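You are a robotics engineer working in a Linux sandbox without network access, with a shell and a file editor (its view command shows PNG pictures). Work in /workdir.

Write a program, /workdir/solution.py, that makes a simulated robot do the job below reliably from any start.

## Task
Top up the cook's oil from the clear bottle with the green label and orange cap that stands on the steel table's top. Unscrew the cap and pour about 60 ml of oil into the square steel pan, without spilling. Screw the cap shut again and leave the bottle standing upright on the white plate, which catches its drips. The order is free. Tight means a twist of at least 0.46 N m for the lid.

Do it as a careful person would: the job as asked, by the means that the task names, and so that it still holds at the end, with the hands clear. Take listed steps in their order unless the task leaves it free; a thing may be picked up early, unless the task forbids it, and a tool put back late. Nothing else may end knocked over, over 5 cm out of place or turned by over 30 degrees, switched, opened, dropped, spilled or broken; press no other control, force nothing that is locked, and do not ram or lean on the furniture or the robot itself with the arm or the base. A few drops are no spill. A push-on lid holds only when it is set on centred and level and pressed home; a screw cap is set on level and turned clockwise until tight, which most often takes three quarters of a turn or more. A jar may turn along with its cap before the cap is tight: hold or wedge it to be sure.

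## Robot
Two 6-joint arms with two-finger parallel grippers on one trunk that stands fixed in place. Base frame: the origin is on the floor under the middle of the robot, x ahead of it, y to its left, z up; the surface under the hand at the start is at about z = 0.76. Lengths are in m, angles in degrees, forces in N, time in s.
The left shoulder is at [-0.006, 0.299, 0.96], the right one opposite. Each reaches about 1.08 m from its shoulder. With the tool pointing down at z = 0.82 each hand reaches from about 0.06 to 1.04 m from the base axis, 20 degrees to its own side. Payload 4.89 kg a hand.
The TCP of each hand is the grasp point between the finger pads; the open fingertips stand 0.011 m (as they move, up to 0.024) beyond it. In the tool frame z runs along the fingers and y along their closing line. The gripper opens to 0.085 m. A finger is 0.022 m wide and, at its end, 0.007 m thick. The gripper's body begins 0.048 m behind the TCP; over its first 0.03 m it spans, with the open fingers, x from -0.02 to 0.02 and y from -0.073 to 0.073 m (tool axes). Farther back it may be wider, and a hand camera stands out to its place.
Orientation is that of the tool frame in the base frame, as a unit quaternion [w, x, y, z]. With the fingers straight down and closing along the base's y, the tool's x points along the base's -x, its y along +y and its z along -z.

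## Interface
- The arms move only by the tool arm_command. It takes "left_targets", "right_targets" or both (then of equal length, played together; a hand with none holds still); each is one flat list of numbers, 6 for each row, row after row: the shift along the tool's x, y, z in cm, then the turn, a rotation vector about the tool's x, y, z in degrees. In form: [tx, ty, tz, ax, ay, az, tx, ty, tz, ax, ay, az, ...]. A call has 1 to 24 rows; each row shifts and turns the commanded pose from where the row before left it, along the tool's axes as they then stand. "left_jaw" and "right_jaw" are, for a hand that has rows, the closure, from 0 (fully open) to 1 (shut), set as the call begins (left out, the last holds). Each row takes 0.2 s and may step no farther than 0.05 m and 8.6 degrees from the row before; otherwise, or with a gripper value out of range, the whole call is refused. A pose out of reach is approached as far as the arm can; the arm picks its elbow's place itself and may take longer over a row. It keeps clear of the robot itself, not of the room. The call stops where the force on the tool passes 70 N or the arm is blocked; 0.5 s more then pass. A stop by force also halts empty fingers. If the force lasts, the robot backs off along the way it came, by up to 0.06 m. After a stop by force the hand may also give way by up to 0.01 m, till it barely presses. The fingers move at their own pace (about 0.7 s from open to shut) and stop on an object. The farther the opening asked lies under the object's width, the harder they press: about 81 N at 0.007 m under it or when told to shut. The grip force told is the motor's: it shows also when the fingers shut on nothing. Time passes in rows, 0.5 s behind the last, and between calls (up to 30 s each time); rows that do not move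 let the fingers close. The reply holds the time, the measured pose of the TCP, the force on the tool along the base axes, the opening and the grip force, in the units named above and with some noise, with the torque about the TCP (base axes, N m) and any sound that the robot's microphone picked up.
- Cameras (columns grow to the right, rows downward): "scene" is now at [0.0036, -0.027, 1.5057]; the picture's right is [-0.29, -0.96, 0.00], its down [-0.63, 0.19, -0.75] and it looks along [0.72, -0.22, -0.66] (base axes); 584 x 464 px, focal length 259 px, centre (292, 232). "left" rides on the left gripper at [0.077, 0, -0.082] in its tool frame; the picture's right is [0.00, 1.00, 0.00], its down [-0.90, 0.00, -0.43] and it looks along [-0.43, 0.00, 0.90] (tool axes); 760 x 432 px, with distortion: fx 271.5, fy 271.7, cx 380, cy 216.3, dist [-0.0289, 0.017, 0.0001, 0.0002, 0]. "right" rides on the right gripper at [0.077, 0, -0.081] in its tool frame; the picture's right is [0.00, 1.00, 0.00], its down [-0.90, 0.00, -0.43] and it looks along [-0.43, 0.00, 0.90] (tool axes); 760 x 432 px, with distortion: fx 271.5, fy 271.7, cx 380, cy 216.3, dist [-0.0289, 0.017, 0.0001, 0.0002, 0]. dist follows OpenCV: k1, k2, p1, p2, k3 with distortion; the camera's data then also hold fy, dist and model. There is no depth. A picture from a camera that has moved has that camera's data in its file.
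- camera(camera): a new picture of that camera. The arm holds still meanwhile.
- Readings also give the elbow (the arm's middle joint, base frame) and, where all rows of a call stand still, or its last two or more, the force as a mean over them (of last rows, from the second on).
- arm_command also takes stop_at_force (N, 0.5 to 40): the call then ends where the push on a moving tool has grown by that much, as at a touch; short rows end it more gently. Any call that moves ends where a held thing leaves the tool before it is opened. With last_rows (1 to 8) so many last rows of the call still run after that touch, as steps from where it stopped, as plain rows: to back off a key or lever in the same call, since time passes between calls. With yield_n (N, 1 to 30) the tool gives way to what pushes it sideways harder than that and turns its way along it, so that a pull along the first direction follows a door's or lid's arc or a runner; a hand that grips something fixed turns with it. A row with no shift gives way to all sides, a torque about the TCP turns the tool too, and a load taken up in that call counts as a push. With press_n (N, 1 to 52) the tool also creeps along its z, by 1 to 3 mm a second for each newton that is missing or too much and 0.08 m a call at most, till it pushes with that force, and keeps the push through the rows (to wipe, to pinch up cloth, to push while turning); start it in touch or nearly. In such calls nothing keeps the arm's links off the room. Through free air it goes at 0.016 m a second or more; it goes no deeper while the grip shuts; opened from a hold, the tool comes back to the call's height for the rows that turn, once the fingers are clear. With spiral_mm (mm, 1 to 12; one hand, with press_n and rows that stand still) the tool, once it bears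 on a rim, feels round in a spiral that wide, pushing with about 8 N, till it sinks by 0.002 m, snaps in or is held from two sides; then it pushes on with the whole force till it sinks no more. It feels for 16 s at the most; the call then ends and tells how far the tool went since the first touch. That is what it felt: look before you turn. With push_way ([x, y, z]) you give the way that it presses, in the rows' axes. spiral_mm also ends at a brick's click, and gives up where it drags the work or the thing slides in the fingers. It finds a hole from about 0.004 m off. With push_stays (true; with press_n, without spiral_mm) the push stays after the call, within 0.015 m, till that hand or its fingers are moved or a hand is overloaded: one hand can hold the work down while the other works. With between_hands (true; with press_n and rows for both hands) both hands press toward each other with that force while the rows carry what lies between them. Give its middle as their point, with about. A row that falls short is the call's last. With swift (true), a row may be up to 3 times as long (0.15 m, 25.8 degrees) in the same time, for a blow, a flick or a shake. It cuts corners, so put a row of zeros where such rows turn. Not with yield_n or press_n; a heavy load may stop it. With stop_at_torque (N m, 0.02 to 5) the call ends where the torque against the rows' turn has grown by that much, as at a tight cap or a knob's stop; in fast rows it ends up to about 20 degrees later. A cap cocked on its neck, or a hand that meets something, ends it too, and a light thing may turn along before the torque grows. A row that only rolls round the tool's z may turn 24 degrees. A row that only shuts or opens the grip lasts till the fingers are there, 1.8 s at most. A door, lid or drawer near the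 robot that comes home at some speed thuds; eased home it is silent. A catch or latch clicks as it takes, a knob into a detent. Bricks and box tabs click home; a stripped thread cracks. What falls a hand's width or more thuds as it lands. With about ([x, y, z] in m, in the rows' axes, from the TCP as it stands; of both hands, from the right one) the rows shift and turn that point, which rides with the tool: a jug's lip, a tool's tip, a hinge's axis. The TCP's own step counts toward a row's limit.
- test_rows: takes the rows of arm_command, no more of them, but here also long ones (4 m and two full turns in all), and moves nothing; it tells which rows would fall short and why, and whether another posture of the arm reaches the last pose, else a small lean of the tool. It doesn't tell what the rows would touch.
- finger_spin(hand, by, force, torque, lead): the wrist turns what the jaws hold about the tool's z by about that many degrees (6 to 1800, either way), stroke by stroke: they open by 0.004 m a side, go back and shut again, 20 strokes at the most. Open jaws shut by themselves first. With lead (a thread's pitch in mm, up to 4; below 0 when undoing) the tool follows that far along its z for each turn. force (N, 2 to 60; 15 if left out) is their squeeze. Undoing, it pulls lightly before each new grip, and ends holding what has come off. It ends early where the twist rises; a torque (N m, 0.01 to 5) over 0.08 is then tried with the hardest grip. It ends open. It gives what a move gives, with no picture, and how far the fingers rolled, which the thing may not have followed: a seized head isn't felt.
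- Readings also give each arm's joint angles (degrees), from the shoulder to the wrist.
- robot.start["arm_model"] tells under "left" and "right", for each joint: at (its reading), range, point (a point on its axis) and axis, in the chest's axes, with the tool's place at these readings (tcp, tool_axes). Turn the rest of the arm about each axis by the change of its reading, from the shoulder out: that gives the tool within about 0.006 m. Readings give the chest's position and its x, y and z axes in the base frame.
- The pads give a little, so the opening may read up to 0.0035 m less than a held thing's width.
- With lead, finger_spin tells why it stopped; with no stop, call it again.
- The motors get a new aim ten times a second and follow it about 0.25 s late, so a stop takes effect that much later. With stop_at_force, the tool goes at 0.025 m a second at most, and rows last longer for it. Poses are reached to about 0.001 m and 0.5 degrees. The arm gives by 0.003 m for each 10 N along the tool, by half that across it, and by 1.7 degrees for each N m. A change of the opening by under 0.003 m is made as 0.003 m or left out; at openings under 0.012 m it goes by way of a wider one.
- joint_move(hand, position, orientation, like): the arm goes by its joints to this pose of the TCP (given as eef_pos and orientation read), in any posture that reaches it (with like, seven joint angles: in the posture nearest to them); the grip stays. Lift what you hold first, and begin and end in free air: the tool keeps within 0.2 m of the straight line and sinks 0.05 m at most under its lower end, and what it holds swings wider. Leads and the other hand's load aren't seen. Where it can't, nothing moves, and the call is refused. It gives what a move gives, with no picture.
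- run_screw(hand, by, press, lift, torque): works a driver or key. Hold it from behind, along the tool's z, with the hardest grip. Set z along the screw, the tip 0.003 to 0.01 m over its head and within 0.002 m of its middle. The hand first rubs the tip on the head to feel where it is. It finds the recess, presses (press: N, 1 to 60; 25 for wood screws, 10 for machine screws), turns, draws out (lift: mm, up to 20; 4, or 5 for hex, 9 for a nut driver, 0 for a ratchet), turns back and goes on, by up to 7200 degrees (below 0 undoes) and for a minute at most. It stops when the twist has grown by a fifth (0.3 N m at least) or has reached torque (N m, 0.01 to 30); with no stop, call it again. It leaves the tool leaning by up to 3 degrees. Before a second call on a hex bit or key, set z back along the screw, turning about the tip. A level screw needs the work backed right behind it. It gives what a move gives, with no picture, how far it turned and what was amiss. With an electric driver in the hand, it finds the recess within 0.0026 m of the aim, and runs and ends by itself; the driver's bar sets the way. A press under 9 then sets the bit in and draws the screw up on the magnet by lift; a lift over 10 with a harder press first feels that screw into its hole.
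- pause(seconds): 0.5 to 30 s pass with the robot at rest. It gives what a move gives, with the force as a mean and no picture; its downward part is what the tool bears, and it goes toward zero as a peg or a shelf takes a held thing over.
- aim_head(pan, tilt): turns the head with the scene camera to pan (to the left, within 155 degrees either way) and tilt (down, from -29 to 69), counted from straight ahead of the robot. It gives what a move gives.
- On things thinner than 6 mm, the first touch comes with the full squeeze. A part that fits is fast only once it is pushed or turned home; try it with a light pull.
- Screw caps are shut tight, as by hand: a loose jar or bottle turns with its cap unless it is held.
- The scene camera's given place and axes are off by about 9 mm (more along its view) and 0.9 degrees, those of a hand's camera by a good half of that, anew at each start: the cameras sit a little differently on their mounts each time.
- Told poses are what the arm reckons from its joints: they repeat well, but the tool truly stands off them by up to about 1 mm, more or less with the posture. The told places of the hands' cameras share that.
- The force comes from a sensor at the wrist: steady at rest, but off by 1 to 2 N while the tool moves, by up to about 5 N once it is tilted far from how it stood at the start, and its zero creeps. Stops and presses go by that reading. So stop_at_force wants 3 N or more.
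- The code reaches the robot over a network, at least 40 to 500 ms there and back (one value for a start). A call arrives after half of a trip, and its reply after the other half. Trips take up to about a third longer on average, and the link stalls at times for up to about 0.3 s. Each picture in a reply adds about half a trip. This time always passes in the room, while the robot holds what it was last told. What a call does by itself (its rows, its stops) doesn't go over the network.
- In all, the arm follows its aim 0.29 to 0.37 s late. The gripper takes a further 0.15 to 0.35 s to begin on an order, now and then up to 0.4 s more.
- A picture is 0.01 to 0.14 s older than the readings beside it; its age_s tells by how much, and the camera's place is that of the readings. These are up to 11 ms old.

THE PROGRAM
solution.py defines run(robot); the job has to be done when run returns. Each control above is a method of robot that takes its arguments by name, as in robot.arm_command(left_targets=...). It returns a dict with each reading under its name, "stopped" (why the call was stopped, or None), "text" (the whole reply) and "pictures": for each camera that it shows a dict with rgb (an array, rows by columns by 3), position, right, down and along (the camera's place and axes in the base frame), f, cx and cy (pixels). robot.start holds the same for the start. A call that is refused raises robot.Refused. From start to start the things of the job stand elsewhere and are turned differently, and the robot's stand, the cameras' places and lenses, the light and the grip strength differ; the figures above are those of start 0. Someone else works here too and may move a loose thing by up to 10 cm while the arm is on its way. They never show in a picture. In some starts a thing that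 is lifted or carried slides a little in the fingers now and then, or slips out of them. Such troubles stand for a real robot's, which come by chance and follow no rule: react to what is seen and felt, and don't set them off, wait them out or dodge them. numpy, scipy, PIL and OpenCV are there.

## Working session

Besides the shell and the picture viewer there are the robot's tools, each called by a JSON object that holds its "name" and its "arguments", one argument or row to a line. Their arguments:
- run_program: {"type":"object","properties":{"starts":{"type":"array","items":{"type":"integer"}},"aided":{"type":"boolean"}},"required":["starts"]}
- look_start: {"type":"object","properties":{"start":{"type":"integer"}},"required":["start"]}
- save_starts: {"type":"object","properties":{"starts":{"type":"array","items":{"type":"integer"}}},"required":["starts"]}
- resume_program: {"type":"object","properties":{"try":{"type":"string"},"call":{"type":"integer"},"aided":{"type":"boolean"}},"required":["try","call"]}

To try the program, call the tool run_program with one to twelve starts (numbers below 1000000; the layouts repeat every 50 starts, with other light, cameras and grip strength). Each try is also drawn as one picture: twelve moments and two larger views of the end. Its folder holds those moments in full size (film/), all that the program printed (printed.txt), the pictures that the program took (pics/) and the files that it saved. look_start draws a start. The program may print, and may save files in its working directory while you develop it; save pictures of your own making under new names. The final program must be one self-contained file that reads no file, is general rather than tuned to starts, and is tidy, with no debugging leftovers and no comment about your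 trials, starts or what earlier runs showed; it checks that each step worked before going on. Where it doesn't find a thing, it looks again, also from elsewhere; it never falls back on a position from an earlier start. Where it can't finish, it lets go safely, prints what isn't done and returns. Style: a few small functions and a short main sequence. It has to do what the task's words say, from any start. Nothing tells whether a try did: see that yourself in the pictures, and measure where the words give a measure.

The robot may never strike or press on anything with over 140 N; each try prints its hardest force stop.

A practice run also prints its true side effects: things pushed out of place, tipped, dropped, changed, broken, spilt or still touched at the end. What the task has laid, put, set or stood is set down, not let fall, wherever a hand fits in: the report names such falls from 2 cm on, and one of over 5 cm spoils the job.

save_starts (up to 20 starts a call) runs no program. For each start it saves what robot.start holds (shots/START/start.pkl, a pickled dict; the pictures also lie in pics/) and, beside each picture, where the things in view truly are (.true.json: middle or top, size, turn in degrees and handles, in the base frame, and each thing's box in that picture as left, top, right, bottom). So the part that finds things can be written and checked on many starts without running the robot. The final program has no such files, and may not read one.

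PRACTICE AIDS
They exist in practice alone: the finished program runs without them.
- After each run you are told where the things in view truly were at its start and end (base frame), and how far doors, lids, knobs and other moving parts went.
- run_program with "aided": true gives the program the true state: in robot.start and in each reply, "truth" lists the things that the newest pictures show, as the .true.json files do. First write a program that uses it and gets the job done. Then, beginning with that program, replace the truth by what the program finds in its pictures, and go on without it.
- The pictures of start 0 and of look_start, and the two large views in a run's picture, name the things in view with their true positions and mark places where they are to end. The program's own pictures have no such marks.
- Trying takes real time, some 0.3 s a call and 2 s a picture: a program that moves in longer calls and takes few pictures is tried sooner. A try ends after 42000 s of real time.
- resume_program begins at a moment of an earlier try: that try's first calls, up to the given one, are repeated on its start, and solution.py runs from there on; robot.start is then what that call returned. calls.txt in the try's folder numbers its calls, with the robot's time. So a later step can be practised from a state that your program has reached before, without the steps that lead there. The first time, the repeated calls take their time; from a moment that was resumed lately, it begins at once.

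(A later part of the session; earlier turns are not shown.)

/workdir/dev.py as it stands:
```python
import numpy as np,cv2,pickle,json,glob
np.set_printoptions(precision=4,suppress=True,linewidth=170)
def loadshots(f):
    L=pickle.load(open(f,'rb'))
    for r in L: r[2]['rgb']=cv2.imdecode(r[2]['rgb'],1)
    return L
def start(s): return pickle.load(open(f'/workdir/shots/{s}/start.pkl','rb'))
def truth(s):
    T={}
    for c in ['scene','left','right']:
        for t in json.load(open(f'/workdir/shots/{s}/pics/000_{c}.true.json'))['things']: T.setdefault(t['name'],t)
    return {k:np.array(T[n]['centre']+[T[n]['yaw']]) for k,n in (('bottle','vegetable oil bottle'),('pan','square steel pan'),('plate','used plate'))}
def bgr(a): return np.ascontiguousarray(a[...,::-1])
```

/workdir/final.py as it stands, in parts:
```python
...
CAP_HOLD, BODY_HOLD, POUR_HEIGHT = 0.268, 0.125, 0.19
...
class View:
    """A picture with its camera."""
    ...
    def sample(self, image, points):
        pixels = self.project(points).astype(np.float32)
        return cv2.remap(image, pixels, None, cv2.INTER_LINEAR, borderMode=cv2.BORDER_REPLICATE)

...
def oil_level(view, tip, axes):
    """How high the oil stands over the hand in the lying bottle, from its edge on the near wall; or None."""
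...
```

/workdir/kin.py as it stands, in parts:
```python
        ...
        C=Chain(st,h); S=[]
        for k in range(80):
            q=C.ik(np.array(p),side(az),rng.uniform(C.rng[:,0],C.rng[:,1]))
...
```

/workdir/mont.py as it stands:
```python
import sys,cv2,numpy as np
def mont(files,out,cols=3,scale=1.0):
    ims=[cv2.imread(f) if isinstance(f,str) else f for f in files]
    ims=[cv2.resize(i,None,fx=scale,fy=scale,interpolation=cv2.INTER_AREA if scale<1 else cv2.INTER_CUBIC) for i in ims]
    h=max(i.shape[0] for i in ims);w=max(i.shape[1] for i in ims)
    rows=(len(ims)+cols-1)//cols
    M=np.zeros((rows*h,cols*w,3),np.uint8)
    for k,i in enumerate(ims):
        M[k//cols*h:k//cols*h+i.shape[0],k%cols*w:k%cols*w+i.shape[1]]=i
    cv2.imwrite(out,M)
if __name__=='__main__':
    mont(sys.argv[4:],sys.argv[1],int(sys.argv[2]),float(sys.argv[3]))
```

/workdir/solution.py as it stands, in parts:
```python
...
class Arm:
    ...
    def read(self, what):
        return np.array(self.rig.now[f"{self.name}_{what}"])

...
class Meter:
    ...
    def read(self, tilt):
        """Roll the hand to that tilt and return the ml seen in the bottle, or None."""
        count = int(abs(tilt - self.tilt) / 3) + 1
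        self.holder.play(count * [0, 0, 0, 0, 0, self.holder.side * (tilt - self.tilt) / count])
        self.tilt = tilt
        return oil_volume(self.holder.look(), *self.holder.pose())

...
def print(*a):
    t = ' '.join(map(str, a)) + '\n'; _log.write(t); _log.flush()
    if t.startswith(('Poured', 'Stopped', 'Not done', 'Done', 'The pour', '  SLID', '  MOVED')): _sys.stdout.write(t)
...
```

```bash
cd /workdir; cp solution.py sol_table.py; cat > x_grip.py <<'E'
import numpy as np
H = 'right'
PLAN = [(0.12, 0.16, 0.2), (0.2,), (0.07, 0.2), (0.12, 0.16, 0.2), (0.2,), (0.07, 0.2)]
def run(robot):
    def show(tag, r):
        print(tag, r['t'], r[H + '_gripper_width'], r[H + '_grip_force'], r[H + '_force'], r[H + '_ft_torque'], 'LEFT' if r['stopped'] else '', 'CRACK' if 'crack' in r['text'] else '')
    def truth():
        r = robot.camera(camera='left')
        print('   ', [(t['centre'], t['yaw'], t.get('tilt')) for t in r.get('truth', []) if 'oil bottle' in t['name']], list(r)[:6])
    print(robot.start[H + '_eef_pos']); truth()
    for plan in PLAN:
        for c in plan:
            show(c, robot.arm_command(**{H + '_targets': [0.0] * 18, H + '_jaw': c}))
            for _ in range(2): show('  p', robot.pause(seconds=0.5))
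        truth()
        robot.arm_command(**{H + '_targets': [0.0] * 18, H + '_jaw': 0.0})
E
cp x_grip.py solution.py
```

```text
(no output)
```

{"name": "resume_program", "arguments": {
  "try": "014_start64",
  "call": 144,
  "aided": true
}}

```text
start 64: the program ran to its end; ended at 301 s after 49 calls; force stops 0; side effects: spilled 58 ml or g; oil bottle/cap is still touched; something was spilt; picture: runs/015_start64/film.png
truly, at the start (base frame, m): vegetable oil bottle middle [0.969, 0.053, 0.896], turned 150.0 degrees; square steel pan middle [0.74, 0.126, 0.81], turned -124.0 degrees; used plate middle [0.684, -0.171, 0.77], turned -90.0 degrees; egg middle [0.404, 0.212, 0.856], turned 1.0 degrees; egg middle [0.433, 0.271, 0.84], turned -20.0 degrees; egg middle [0.424, 0.193, 0.82], turned -7.0 degrees; egg middle [0.462, 0.244, 0.82], turned 135.0 degrees; egg middle [0.399, 0.238, 0.817], turned 36.0 degrees; egg middle [0.399, 0.29, 0.823], turned -55.0 degrees; steel basin middle [0.504, 0.261, 0.822], turned -90.0 degrees; egg middle [0.465, 0.309, 0.82], turned -18.0 degrees; egg middle [0.422, 0.333, 0.826], turned 90.0 degrees
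truly, at the end (base frame, m): vegetable oil bottle middle [0.526, -0.005, 0.896], turned 123.0 degrees; square steel pan middle [0.74, 0.126, 0.81], turned -124.0 degrees; used plate middle [0.684, -0.171, 0.77], turned -90.0 degrees; lid middle [0.588, 0.194, 1.171], turned -31.0 degrees; egg middle [0.541, 0.169, 0.785], turned 87.0 degrees; egg middle [0.499, 0.181, 0.785], turned 173.0 degrees; egg middle [0.578, 0.21, 0.785], turned 119.0 degrees; egg middle [0.527, 0.219, 0.786], turned -135.0 degrees; egg middle [0.404, 0.212, 0.856], turned 1.0 degrees; blue paper slip middle [0.686, 0.135, 0.76], its own corners [[0.679, 0.165, 0.76], [0.668, 0.109, 0.76], [0.693, 0.105, 0.76], [0.704, 0.161, 0.76]], 100% lying open; egg middle [0.479, 0.223, 0.785], turned 149.0 degrees; egg middle [0.462, 0.244, 0.82], turned 135.0 degrees; steel basin middle [0.504, 0.261, 0.822], turned -90.0 degrees; egg middle [0.558, 0.251, 0.785], turned 64.0 degrees; egg middle [0.503, 0.264, 0.786], turned 80.0 degrees; egg middle [0.608, 0.251, 0.789], turned -160.0 degrees
 
  p 236.2 0.0715 13.1 [2.5, 0.0, -0.1] [0.26, -0.34, 0.29]  
  p 237.4 0.0715 13.0 [2.6, 0.1, 0.1] [0.26, -0.35, 0.28]  
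0.2 240.2 0.0699 21.6 [2.1, -1.1, -0.2] [0.18, -0.05, 0.34]  
  p 241.5 0.0699 21.1 [2.4, 0.1, -1.6] [0.36, -0.52, 0.27]  
  p 242.7 0.0699 21.2 [2.8, -0.9, -0.7] [0.39, -0.28, 0.39]  
    [([0.52, -0.008, 0.897], 122.0, 0)] ['stopped', 'text', 'taken', 'truth', 'pictures']
0.2 247.1 0.0699 20.9 [2.2, -0.6, 1.7] [0.31, -0.54, 0.4]  
  p 248.3 0.0699 21.1 [2.2, -1.1, 1.2] [0.29, -0.51, 0.46]  
  p 249.6 0.0699 20.8 [2.1, -1.1, 1.3] [0.33, -0.53, 0.42]  
    [([0.522, -0.008, 0.897], 122.0, 0)] ['stopped', 'text', 'taken', 'truth', 'pictures']
0.07 253.6 0.0791 0.0 [2.5, -1.1, -1.5] [0.27, -0.28, 0.42]  
  p 254.8 0.0791 0.1 [2.3, -1.0, -1.6] [0.29, -0.28, 0.41]  
  p 256.0 0.0791 0.1 [2.4, -1.1, -1.2] [0.25, -0.24, 0.41]  
0.2 258.9 0.0699 21.2 [2.7, -0.9, -0.2] [0.37, -0.36, 0.45]  
  p 260.1 0.0699 21.2 [2.1, -1.0, -1.0] [0.31, -0.24, 0.35]  
  p 261.3 0.0699 21.7 [2.3, -1.1, -1.4] [0.32, -0.31, 0.38]  
    [([0.523, -0.007, 0.897], 122.0, 0)] ['stopped', 'text', 'taken', 'truth', 'pictures']
0.12 265.7 0.0743 5.5 [3.6, -0.9, -0.7] [0.28, -0.24, 0.46]  
  p 267.0 0.0743 5.3 [3.2, -1.0, -1.2] [0.27, -0.3, 0.42]  
  p 268.2 0.0743 5.3 [3.1, -1.0, -0.7] [0.24, -0.24, 0.42]  
0.16 270.1 0.072 11.7 [3.1, -0.9, -0.1] [0.24, -0.23, 0.42]  
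  p 271.4 0.072 11.9 [2.9, -0.6, -0.7] [0.29, -0.31, 0.38]  
  p 272.6 0.072 11.5 [3.4, -0.6, -0.7] [0.28, -0.33, 0.41]  
0.2 275.2 0.0704 19.4 [2.8, -0.9, -0.5] [0.13, -0.19, 0.38]  
  p 276.4 0.0704 19.1 [2.9, -0.3, -0.7] [0.4, -0.48, 0.4]  
  p 277.7 0.0704 19.7 [3.3, 0.0, -1.6] [0.34, -0.47, 0.34]  
    [([0.524, -0.006, 0.897], 122.0, 0)] ['stopped', 'text', 'taken', 'truth', 'pictures']
0.2 282.8 0.0704 19.9 [2.0, -1.1, 1.7] [0.25, -0.5, 0.37]  
  p 284.0 0.0704 19.7 [2.8, 0.1, 3.8] [0.15, -0.24, 0.27]  
  p 285.3 0.0704 20.6 [2.5, -0.8, 1.1] [0.22, -0.53, 0.38]  
    [([0.525, -0.005, 0.897], 123.0, 0)] ['stopped', 'text', 'taken', 'truth', 'pictures']
0.07 290.1 0.0791 0.1 [3.1, 0.1, -1.8] [0.29, -0.31, 0.3]  
  p 291.3 0.0791 0.1 [2.8, -0.5, -1.3] [0.26, -0.25, 0.35]  
  p 292.6 0.0791 0.2 [3.0, -0.2, -1.6] [0.28, -0.29, 0.33]  
0.2 295.3 0.0699 21.3 [1.9, -1.2, 2.1] [0.42, -0.66, 0.38]  
  p 296.6 0.0699 21.1 [2.3, -1.4, 1.6] [0.28, -0.19, 0.44]  
  p 297.8 0.0699 21.2 [1.6, -1.0, 1.7] [0.41, -0.59, 0.3]  
    [([0.527, -0.005, 0.897], 123.0, 0)] ['stopped', 'text', 'taken', 'truth', 'pictures']
```

```bash
cd /workdir; head -14 runs/015_start64/printed.txt; head -3 solution.py; ls runs | tail -3
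```

```text
[0.5173, -0.0101, 0.8849]
    [([0.517, -0.011, 0.896], 121.0, 0)] ['stopped', 'text', 'taken', 'truth', 'pictures']
0.12 230.5 0.0741 8.6 [3.0, -0.9, -0.6] [0.31, -0.36, 0.42]  
  p 231.7 0.0741 8.6 [3.1, -0.8, 0.1] [0.26, -0.28, 0.44]  
  p 232.9 0.0741 9.0 [3.1, -1.1, -0.3] [0.31, -0.35, 0.47]  
0.16 234.9 0.0743 16.3 [3.3, 0.4, -1.1] [0.28, -0.2, 0.32] LEFT 
  p 236.2 0.0715 13.1 [2.5, 0.0, -0.1] [0.26, -0.34, 0.29]  
  p 237.4 0.0715 13.0 [2.6, 0.1, 0.1] [0.26, -0.35, 0.28]  
0.2 240.2 0.0699 21.6 [2.1, -1.1, -0.2] [0.18, -0.05, 0.34]  
  p 241.5 0.0699 21.1 [2.4, 0.1, -1.6] [0.36, -0.52, 0.27]  
  p 242.7 0.0699 21.2 [2.8, -0.9, -0.7] [0.39, -0.28, 0.39]  
    [([0.52, -0.008, 0.897], 122.0, 0)] ['stopped', 'text', 'taken', 'truth', 'pictures']
0.2 247.1 0.0699 20.9 [2.2, -0.6, 1.7] [0.31, -0.54, 0.4]  
  p 248.3 0.0699 21.1 [2.2, -1.1, 1.2] [0.29, -0.51, 0.46]  
import numpy as np
H = 'right'
PLAN = [(0.12, 0.16, 0.2), (0.2,), (0.07, 0.2), (0.12, 0.16, 0.2), (0.2,), (0.07, 0.2)]
014_start68
014_start69
015_start64
```

```bash
cd /workdir; grep -H 'body width' data/r10/*.txt; cat > x_grip.py <<'E'
import numpy as np
from scipy.spatial.transform import Rotation
H = 'right'
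def run(robot):
    rng = np.random.default_rng(1)
    now = robot.start
    def cmd(rows, **k): return robot.arm_command(**{H + '_targets': list(map(float, rows))}, **k)
    place = np.array([0.517, -0.011]); yaw = 121.0; log = open('log.txt', 'w')
    for n in range(56):
        if n % 4 == 0:
            t = [t for t in robot.camera(camera='left')['truth'] if 'oil bottle' in t['name']][0]
            place, yaw = np.array(t['centre'][:2]), t['yaw']
        axes = Rotation.from_quat(np.roll(now[H + '_orientation'], -1)).as_matrix()
        head = np.degrees(np.arctan2(axes[1, 2], axes[0, 2]))
        off = rng.uniform(-1, 1, 3) * [0.0015, 0.002, 0.001]; twist = rng.uniform(-3, 3)
        goal = np.r_[place, 0.885] + off[0] * axes[:, 1] + (off[1] + 0.001 * (n % 4)) * axes[:, 2] + [0, 0, off[2]]
        now = cmd([*(100 * (goal - now[H + '_eef_pos']) @ axes), (yaw + twist - head + 45) % 90 - 45, 0, 0])
        s = f'{n} {np.round(off * 1000, 1)} {twist:.1f} '
        for c in ((0.2,), (0.2,), (0.2,), (0.12, 0.16, 0.2))[(n + n // 4) % 4]:
            t0 = now['t']; now = cmd([0] * 18, **{H + '_jaw': c})
            s += f"| {c} {now['t'] - t0:.1f}s {now[H + '_gripper_width']} {now[H + '_grip_force']} {'LEFT' if now['stopped'] else ''} {'CRACK' if 'crack' in now['text'] else ''}"
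        now = robot.pause(seconds=0.5); s += f"|| {now[H + '_gripper_width']} {now[H + '_grip_force']} {'CRACK' if 'crack' in now['text'] else ''}"
        log.write(s + '\n'); log.flush()
        now = cmd([0] * 6, **{H + '_jaw': 0.0})
E
cp x_grip.py solution.py
```

```text
data/r10/0.txt:body width 0.0698 43.4
data/r10/1.txt:body width 0.0703 42.0
data/r10/3.txt:body width 0.0739 60.4
data/r10/5.txt:body width 0.0704 37.8
data/r10/8.txt:body width 0.0699 36.3
```

{"name": "resume_program", "arguments": {
  "try": "014_start64",
  "call": 144,
  "aided": true
}}

```text
start 64: the program ran to its end; ended at 622 s after 266 calls; force stops 0; side effects: oil bottle broken; spilled 58 ml or g; crumb was pushed out of place; oil bottle/cap is still touched; something was spilt; picture: runs/016_start64/film.png
truly, at the start (base frame, m): vegetable oil bottle middle [0.969, 0.053, 0.896], turned 150.0 degrees; square steel pan middle [0.74, 0.126, 0.81], turned -124.0 degrees; used plate middle [0.684, -0.171, 0.77], turned -90.0 degrees; egg middle [0.404, 0.212, 0.856], turned 1.0 degrees; egg middle [0.433, 0.271, 0.84], turned -20.0 degrees; egg middle [0.424, 0.193, 0.82], turned -7.0 degrees; egg middle [0.462, 0.244, 0.82], turned 135.0 degrees; egg middle [0.399, 0.238, 0.817], turned 36.0 degrees; egg middle [0.399, 0.29, 0.823], turned -55.0 degrees; steel basin middle [0.504, 0.261, 0.822], turned -90.0 degrees; egg middle [0.465, 0.309, 0.82], turned -18.0 degrees; egg middle [0.422, 0.333, 0.826], turned 90.0 degrees
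truly, at the end (base frame, m): vegetable oil bottle middle [0.626, 0.054, 0.896], turned 124.0 degrees; square steel pan middle [0.741, 0.128, 0.81], turned -125.0 degrees; used plate middle [0.684, -0.171, 0.77], turned -90.0 degrees; lid middle [0.587, 0.194, 1.171], turned -30.0 degrees; blue paper slip middle [0.686, 0.136, 0.76], its own corners [[0.68, 0.167, 0.76], [0.668, 0.111, 0.76], [0.693, 0.106, 0.76], [0.704, 0.162, 0.76]], 100% lying open; egg middle [0.541, 0.169, 0.785], turned 87.0 degrees; egg middle [0.578, 0.21, 0.785], turned 119.0 degrees; egg middle [0.499, 0.181, 0.785], turned 173.0 degrees; egg middle [0.527, 0.219, 0.786], turned -135.0 degrees; egg middle [0.608, 0.251, 0.789], turned -160.0 degrees; egg middle [0.558, 0.251, 0.785], turned 64.0 degrees; egg middle [0.479, 0.223, 0.785], turned 149.0 degrees; steel basin middle [0.504, 0.261, 0.822], turned -90.0 degrees; egg middle [0.588, 0.29, 0.785], turned 134.0 degrees; egg middle [0.462, 0.244, 0.82], turned 135.0 degrees; egg middle [0.503, 0.264, 0.786], turned 80.0 degrees
```

```bash
cd /workdir; cat runs/016_start64/log.txt
```

```text
0 [ 0.   1.8 -0.7] 2.7 | 0.2 2.1s 0.0704 25.5  || 0.0704 25.2 
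1 [-0.6 -0.3  0.7] -0.5 | 0.2 2.1s 0.0704 28.2  || 0.0704 28.9 
2 [ 0.1 -1.9  0.5] 0.2 | 0.2 2.1s 0.0708 27.8  || 0.0708 27.2 
3 [-0.5  1.2 -0.4] -0.3 | 0.12 2.1s 0.0743 9.5  | 0.16 2.6s 0.0731 12.4  | 0.2 2.7s 0.0708 26.5  || 0.0708 25.8 
4 [-1.1 -0.4 -0.6] -1.4 | 0.2 2.8s 0.0708 25.1  || 0.0708 25.1 
5 [ 0.8 -0.9 -0. ] 2.9 | 0.2 2.2s 0.0704 27.3  || 0.0704 27.0 
6 [1.4 0.9 0.1] -1.3 | 0.12 2.0s 0.0747 8.6  | 0.16 2.0s 0.0747 3.6 LEFT | 0.2 1.8s 0.0713 16.9 LEFT || 0.072 1.7 CRACK
7 [-1.   1.9  0. ] -2.3 | 0.2 2.3s 0.0725 2.4 LEFT CRACK|| 0.0692 5.9 
8 [0.4 1.1 0.2] 2.5 | 0.2 2.0s 0.0676 15.4  || 0.0676 15.7 
9 [-1.4  0.1 -0.1] -2.6 | 0.12 2.0s 0.0752 0.1  | 0.16 1.5s 0.072 3.6  | 0.2 2.1s 0.0681 14.0  || 0.0681 14.3 
10 [0.4 1.4 0.2] -1.4 | 0.2 1.9s 0.0676 16.9  || 0.0676 16.3 
11 [1. 0. 0.] 1.5 | 0.2 2.1s 0.0688 11.5  || 0.0688 11.3 
12 [-1.1  1.3  0.4] 1.7 | 0.12 1.9s 0.0752 0.1  | 0.16 1.5s 0.072 3.8  | 0.2 2.0s 0.0681 14.4  || 0.0681 15.0 
13 [-0.9  1.2 -0.6] -2.5 | 0.2 2.9s 0.0692 9.3  || 0.0692 9.4 
14 [1.1 1.4 0.8] -0.2 | 0.2 2.1s 0.0676 16.8  || 0.0676 17.5 
15 [-0.7 -2.   0.3] 1.3 | 0.2 2.4s 0.0725 2.1 LEFT || 0.0725 0.6 
16 [ 1.  -0.9 -0.6] 0.8 | 0.2 2.8s 0.0651 44.5  || 0.0681 15.3 
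17 [ 0.9  1.9 -0.7] -0.1 | 0.2 1.9s 0.0697 9.4  || 0.0697 9.8 
18 [ 1.2 -0.3  0.2] -2.9 | 0.2 2.1s 0.0676 16.2  || 0.0676 16.8 
19 [0.5 1.7 0.7] 2.3 | 0.12 1.9s 0.0752 0.1  | 0.16 1.5s 0.072 3.8  | 0.2 1.9s 0.0725 2.3 LEFT || 0.072 0.2 
20 [ 0.5 -1.   0.5] -1.7 | 0.2 2.1s 0.0676 16.6  || 0.0676 16.2 
21 [ 1.  -1.7  0.7] -2.0 | 0.2 2.0s 0.0676 16.2  || 0.0676 16.7 
22 [-0.4 -0.7  0.4] -1.9 | 0.12 2.0s 0.0752 0.1  | 0.16 1.5s 0.072 3.1  | 0.2 2.1s 0.0681 14.3  || 0.0681 14.8 
23 [-0.3 -2.  -0.5] -0.5 | 0.2 2.1s 0.0692 9.4  || 0.0692 10.3 
24 [-1.2  0.5 -0.2] 1.4 | 0.2 2.3s 0.0715 5.7 LEFT || 0.0683 14.2 
25 [ 0.5 -0.3  0.7] 0.8 | 0.12 1.9s 0.0752 0.1  | 0.16 1.6s 0.0713 4.7  | 0.2 1.8s 0.0713 6.7 LEFT || 0.0649 43.4 
26 [ 0.9 -0.6  0.1] -1.8 | 0.2 2.5s 0.0725 4.2 LEFT || 0.0697 9.8 
27 [ 1.5 -1.  -0.5] -2.6 | 0.2 2.2s 0.0688 12.9  || 0.0688 12.7 
28 [-0.7  1.1  0.4] -2.2 | 0.12 1.9s 0.0752 0.0  | 0.16 1.5s 0.072 4.1  | 0.2 2.0s 0.0725 2.5 LEFT || 0.0683 19.9 
29 [-0.4 -0.3  0.3] -0.3 | 0.2 2.2s 0.072 12.4 LEFT || 0.0715 6.0 
30 [0.3 1.4 0.5] -0.8 | 0.2 2.3s 0.0708 20.5 LEFT || 0.0713 1.8 
31 [-0.2 -0.5 -0.8] -1.8 | 0.2 1.9s 0.0697 9.6  || 0.0697 9.4 
32 [-0.6 -0.7 -0.4] 0.5 | 0.2 2.1s 0.0676 17.0  || 0.0676 16.8 
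33 [1.4 1.1 0.6] 1.6 | 0.2 2.3s 0.0725 6.5 LEFT || 0.0697 9.6 
34 [0.3 1.7 0.4] 0.0 | 0.2 2.1s 0.0725 2.4 LEFT || 0.0697 16.6 
35 [-1.3 -0.  -0.6] -2.2 | 0.12 2.1s 0.0752 0.2  | 0.16 1.5s 0.0715 3.4  | 0.2 1.9s 0.0681 15.2  || 0.0681 15.1 
36 [ 0.   1.1 -0.4] 1.6 | 0.2 1.9s 0.0692 9.2  || 0.0692 9.3 
37 [ 0.1 -1.4  0.9] -0.6 | 0.2 2.0s 0.072 15.0 LEFT || 0.0729 4.7 
38 [-0.6  1.4 -0.8] 1.4 | 0.12 1.8s 0.0752 0.1  | 0.16 1.5s 0.072 3.9  | 0.2 1.9s 0.0681 15.6  || 0.0681 15.0 
39 [-0.9 -0.4 -0.5] 2.0 | 0.2 1.9s 0.0697 9.3  || 0.0697 10.2 
40 [-0.3  1.9  0.3] 1.2 | 0.2 2.1s 0.0715 14.0 LEFT || 0.072 12.9 
41 [ 0.1 -0.8 -0.2] 2.6 | 0.12 1.9s 0.0752 0.1  | 0.16 1.6s 0.072 4.3  | 0.2 1.9s 0.0681 14.3  || 0.0681 14.2 
42 [-0.9  2.   0.5] -0.8 | 0.2 1.9s 0.0692 10.1  || 0.0692 9.6 
43 [ 0.4 -0.5 -0.2] 0.0 | 0.2 2.4s 0.0713 6.1 LEFT || 0.0704 0.2 
44 [-1.4 -0.   0.9] -1.3 | 0.12 1.9s 0.0747 0.1  | 0.16 1.5s 0.0713 5.0  | 0.2 1.7s 0.0683 13.3  || 0.0683 13.0 
45 [ 0.7 -0.2 -0.6] 2.4 | 0.2 2.1s 0.0688 11.1  || 0.0688 11.2 
46 [-1.4 -0.8  1. ] -1.4 | 0.2 2.1s 0.0725 1.1 LEFT || 0.078 1.2 
47 [1.  0.4 0.6] 0.8 | 0.2 2.0s 0.0676 17.6  || 0.0676 17.7 
48 [-0.4  1.  -0.9] -0.3 | 0.2 2.3s 0.0683 16.9 LEFT || 0.0681 16.5 
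49 [-0.4 -0.1 -0.7] -1.7 | 0.2 2.1s 0.0688 10.1  || 0.0688 10.2 
50 [ 0.2 -0.4  0.6] 0.6 | 0.2 1.9s 0.0676 18.0  || 0.0676 17.4 
51 [1.1 0.9 0.2] -1.3 | 0.12 1.7s 0.0752 0.0  | 0.16 1.6s 0.0715 4.0  | 0.2 1.7s 0.0681 13.7  || 0.0681 14.1 
52 [ 0.8 -1.  -0.8] 2.8 | 0.2 2.2s 0.0725 1.0 LEFT || 0.0692 9.1 
53 [0.1 1.1 0.1] 0.7 | 0.2 2.1s 0.072 12.9 LEFT || 0.078 0.0 
54 [-1.4 -1.3  0.3] 0.4 | 0.12 1.9s 0.0752 0.1  | 0.16 1.5s 0.0708 5.9  | 0.2 2.0s 0.0688 11.5  || 0.0688 12.1 
55 [-1.   1.8 -0.7] 0.1 | 0.2 2.0s 0.072 0.8 LEFT || 0.0697 14.7 
```

```bash
cd /workdir; python3 - <<'E'
s=open('x_grip.py').read()
s=s.replace("range(56)","range(80)").replace("for c in ((0.2,), (0.2,), (0.2,), (0.12, 0.16, 0.2))[(n + n // 4) % 4]:","for c in ((0.2,), (0.23,))[(n + n // 4) % 2]:")
s=s.replace("        now = robot.pause(seconds=0.5); s +=","        now = cmd([0, 0, -0.18, 0, 0, 0]); s +=")
s=s.replace("        now = cmd([0] * 6, **{H + '_jaw': 0.0})","        if 'CRACK' in s: break\n        now = cmd([0] * 6, **{H + '_jaw': 0.0})")
s=s.replace("(off[1] + 0.001 * (n % 4))","off[1]")
open('x_grip.py','w').write(s)
E
cp x_grip.py solution.py
```

```text
(no output)
```

{"name": "resume_program", "arguments": {
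  "try": "014_start64",
  "call": 144,
  "aided": true
}}

```text
start 64: the program ran to its end; ended at 734 s after 340 calls; force stops 0; side effects: spilled 58 ml or g; oil bottle/cap is still touched; something was spilt; picture: runs/017_start64/film.png
truly, at the start (base frame, m): vegetable oil bottle middle [0.969, 0.053, 0.896], turned 150.0 degrees; square steel pan middle [0.74, 0.126, 0.81], turned -124.0 degrees; used plate middle [0.684, -0.171, 0.77], turned -90.0 degrees; egg middle [0.404, 0.212, 0.856], turned 1.0 degrees; egg middle [0.433, 0.271, 0.84], turned -20.0 degrees; egg middle [0.424, 0.193, 0.82], turned -7.0 degrees; egg middle [0.462, 0.244, 0.82], turned 135.0 degrees; egg middle [0.399, 0.238, 0.817], turned 36.0 degrees; egg middle [0.399, 0.29, 0.823], turned -55.0 degrees; steel basin middle [0.504, 0.261, 0.822], turned -90.0 degrees; egg middle [0.465, 0.309, 0.82], turned -18.0 degrees; egg middle [0.422, 0.333, 0.826], turned 90.0 degrees
truly, at the end (base frame, m): vegetable oil bottle middle [0.562, 0.017, 0.896], turned 125.0 degrees; square steel pan middle [0.74, 0.126, 0.81], turned -124.0 degrees; used plate middle [0.684, -0.171, 0.77], turned -90.0 degrees; lid middle [0.587, 0.194, 1.171], turned -30.0 degrees; egg middle [0.541, 0.169, 0.785], turned 87.0 degrees; egg middle [0.499, 0.181, 0.785], turned 173.0 degrees; blue paper slip middle [0.686, 0.135, 0.76], its own corners [[0.679, 0.165, 0.76], [0.668, 0.109, 0.76], [0.693, 0.105, 0.76], [0.704, 0.161, 0.76]], 100% lying open; egg middle [0.578, 0.21, 0.785], turned 119.0 degrees; egg middle [0.527, 0.219, 0.786], turned -135.0 degrees; egg middle [0.479, 0.223, 0.785], turned 149.0 degrees; egg middle [0.404, 0.212, 0.856], turned 1.0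 degrees; egg middle [0.462, 0.244, 0.82], turned 135.0 degrees; egg middle [0.558, 0.251, 0.785], turned 64.0 degrees; egg middle [0.608, 0.251, 0.789], turned -160.0 degrees; steel basin middle [0.504, 0.261, 0.822], turned -90.0 degrees; egg middle [0.503, 0.264, 0.786], turned 80.0 degrees
```

```bash
cd /workdir; sed -E 's/^([0-9]+) \[[^]]*\] [-0-9.]+ \| /\1 /' runs/017_start64/log.txt | sort -k2,2 -s | awk '{printf "%s;  ", $0} NR%3==0{print ""}'
```

```text
0 0.2 2.3s 0.0704 26.0  || 0.0704 25.7 ;  2 0.2 3.0s 0.0704 18.4  || 0.0704 19.0 ;  5 0.2 2.0s 0.0699 20.1  || 0.0699 20.4 ;  
7 0.2 2.8s 0.0699 17.6  || 0.0699 17.8 ;  8 0.2 2.2s 0.0715 17.2 LEFT || 0.0715 6.6 ;  10 0.2 2.3s 0.0688 13.0  || 0.0688 13.6 ;  
13 0.2 2.2s 0.0713 19.8 LEFT || 0.0697 10.2 ;  15 0.2 2.5s 0.0715 6.5 LEFT || 0.0715 6.2 ;  16 0.2 2.0s 0.0715 6.1 LEFT || 0.0725 11.2 ;  
18 0.2 2.3s 0.0713 18.3 LEFT || 0.0715 6.3 ;  21 0.2 2.1s 0.0676 18.1  || 0.0676 18.1 ;  23 0.2 2.5s 0.0715 5.3 LEFT || 0.0713 6.3 ;  
24 0.2 2.3s 0.0715 5.9 LEFT || 0.0725 1.8 ;  26 0.2 2.1s 0.0729 1.0 LEFT || 0.0697 9.7 ;  29 0.2 2.0s 0.0725 1.0 LEFT || 0.0715 15.8 ;  
31 0.2 2.4s 0.0715 6.1 LEFT || 0.0729 4.3 ;  32 0.2 2.3s 0.0713 6.4 LEFT || 0.0715 5.5 ;  34 0.2 2.7s 0.0708 19.2 LEFT || 0.0697 9.8 ;  
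37 0.2 2.3s 0.0713 6.4 LEFT || 0.0713 6.1 ;  39 0.2 1.9s 0.0692 6.0  || 0.0692 5.5 ;  40 0.2 2.0s 0.0688 7.1  || 0.0688 5.7 ;  
42 0.2 2.0s 0.0688 6.5  || 0.0688 6.0 ;  45 0.2 1.9s 0.0688 6.3  || 0.0688 6.4 ;  47 0.2 2.2s 0.0672 12.5  || 0.0672 12.3 ;  
48 0.2 1.9s 0.0688 6.7  || 0.0688 7.1 ;  50 0.2 1.9s 0.0692 5.6  || 0.0692 5.8 ;  53 0.2 1.9s 0.0692 6.3  || 0.0692 5.8 ;  
55 0.2 2.1s 0.0683 8.2  || 0.0683 8.1 ;  56 0.2 1.9s 0.0676 9.7  || 0.0676 9.6 ;  58 0.2 2.0s 0.0688 5.8  || 0.0688 5.8 ;  
61 0.2 1.9s 0.0688 6.1  || 0.0688 6.0 ;  63 0.2 2.1s 0.0697 5.6 LEFT || 0.078 0.0 ;  64 0.2 2.0s 0.0688 6.0  || 0.0688 5.8 ;  
66 0.2 2.1s 0.0688 6.7  || 0.0688 6.3 ;  69 0.2 1.9s 0.0676 10.2  || 0.0676 9.7 ;  71 0.2 2.1s 0.0676 10.1  || 0.0676 9.9 ;  
72 0.2 2.2s 0.0683 7.0  || 0.0683 6.6 ;  74 0.2 2.0s 0.0688 5.5  || 0.0688 5.8 ;  77 0.2 1.9s 0.0688 6.4  || 0.0688 6.0 ;  
79 0.2 1.9s 0.0688 6.4  || 0.0688 6.1 ;  1 0.23 3.0s 0.0688 30.9  || 0.0688 31.4 ;  3 0.23 2.8s 0.0688 30.6  || 0.0688 30.7 ;  
4 0.23 2.2s 0.0683 30.7  || 0.0683 30.4 ;  6 0.23 2.8s 0.0688 30.8  || 0.0688 30.0 ;  9 0.23 2.1s 0.0676 18.8  || 0.0676 18.9 ;  
11 0.23 2.6s 0.0676 18.9  || 0.0676 18.4 ;  12 0.23 2.8s 0.0676 18.9  || 0.0676 18.9 ;  14 0.23 2.8s 0.0676 18.9  || 0.0676 19.3 ;  
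17 0.23 2.8s 0.0676 19.6  || 0.0676 19.2 ;  19 0.23 2.8s 0.0676 18.4  || 0.0676 18.3 ;  20 0.23 2.8s 0.0676 19.0  || 0.0672 18.7 ;  
22 0.23 2.8s 0.0672 18.2  || 0.0672 18.7 ;  25 0.23 3.0s 0.0676 18.4  || 0.0676 18.4 ;  27 0.23 2.8s 0.0676 18.3  || 0.0676 19.2 ;  
28 0.23 2.8s 0.0672 17.8  || 0.0672 17.7 ;  30 0.23 2.8s 0.0676 18.4  || 0.0676 18.2 ;  33 0.23 2.3s 0.0672 18.7  || 0.0672 19.2 ;  
35 0.23 2.7s 0.0672 18.1  || 0.0672 18.3 ;  36 0.23 2.3s 0.0676 18.5  || 0.0676 18.1 ;  38 0.23 2.3s 0.0757 0.2 LEFT || 0.0672 12.2 ;  
41 0.23 2.0s 0.0672 11.7  || 0.0672 11.4 ;  43 0.23 2.2s 0.0655 20.9  || 0.0655 19.9 ;  44 0.23 2.1s 0.0672 12.8  || 0.0672 12.2 ;  
46 0.23 2.2s 0.0704 3.3 LEFT || 0.0672 12.2 ;  49 0.23 2.1s 0.0672 12.2  || 0.0672 12.3 ;  51 0.23 2.3s 0.0676 10.7 LEFT || 0.0672 12.2 ;  
52 0.23 2.1s 0.0699 10.0 LEFT || 0.0692 6.5 ;  54 0.23 2.7s 0.0655 20.4 LEFT || 0.0655 20.1 ;  57 0.23 2.2s 0.0672 11.4  || 0.0672 11.6 ;  
59 0.23 2.6s 0.0667 13.1  || 0.0667 12.6 ;  60 0.23 1.9s 0.0672 12.3  || 0.0672 12.0 ;  62 0.23 2.3s 0.066 16.8  || 0.0655 17.0 ;  
65 0.23 2.3s 0.0692 12.3 LEFT || 0.0672 11.9 ;  67 0.23 2.1s 0.0672 12.1  || 0.0672 11.9 ;  68 0.23 2.3s 0.0699 11.5 LEFT || 0.0692 6.4 ;  
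70 0.23 2.1s 0.0672 12.0  || 0.0672 11.9 ;  73 0.23 2.0s 0.0672 11.4  || 0.0672 11.4 ;  75 0.23 1.9s 0.0672 11.8  || 0.0672 11.9 ;  
76 0.23 2.9s 0.0665 0.1 LEFT || 0.0665 20.4 ;  78 0.23 2.5s 0.0699 17.0 LEFT || 0.0697 5.9 ;  
```

```bash
cd /workdir; cat > k5.py <<'E'
from dev import *
from mont import mont
import re
exec(open('final.py').read())
def pose(now,h): return np.array(now[h+'_eef_pos']),Rotation.from_quat(np.roll(now[h+'_orientation'],-1)).as_matrix()
def reads(f):
    s=int(f.split('/')[1]); L=loadshots(f'data/{f}.pkl'); txt=open(f'data/{f}.txt').read()
    eyes=dict(zip(('left','right'),[np.array(m.split(),float) for m in re.findall(r'= calibrate None \[(.*)\]',txt)]))
    out=[]
    for x in L:
        if x[0].startswith('read<'):
            h=x[1]; x0=[y for y in L if y[1]==h][0]; ea=View(x0[2]).axes@pose(x0[4],h)[1]
            v=View(x[2]); t,a=pose(x[4],h); v.position,v.axes=t+a@eyes[h],ea@a.T
            out.append((x[0].split('<')[1],v,t,a,x))
    return out
def unwrap(v,t,a,lo=0.13,hi=0.235):
    height,lev=np.meshgrid(np.arange(hi,lo,-0.0004),np.arange(-0.005,0.022,0.0001),indexing='ij')
    across=(lev-(height-BODY_HOLD)*a[2,0]+0.038*a[2,2])/a[2,1]
    half=np.interp(height,[0.19,0.2,0.24],[0.038,0.0355,0.016]); depth=np.maximum(half**3.2-np.abs(across)**3.2,0)**(1/3.2)
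    return v.sample(v.rgb,t+np.dstack([height-BODY_HOLD,across,-depth])@a.T)
if __name__=='__main__':
    ims=[]
    for f in ('r14/66','r14/58','r14/53','r13/12'):
        R=[r for r in reads(f) if r[0]=='measure']
        for k,v,t,a,x in R[1:4]+R[-3:]:
            o=bgr((255*(unwrap(v,t,a)/255.)**0.6).astype(np.uint8)); l=oil_level(v,t,a)
            c=int((l+0.005)/0.0001); o[:12,c]=o[-12:,c]=(0,255,0); ims.append(o)
    mont(ims,'v/m.png',6,1)
E
python3 k5.py
```

```text
(no output)
```

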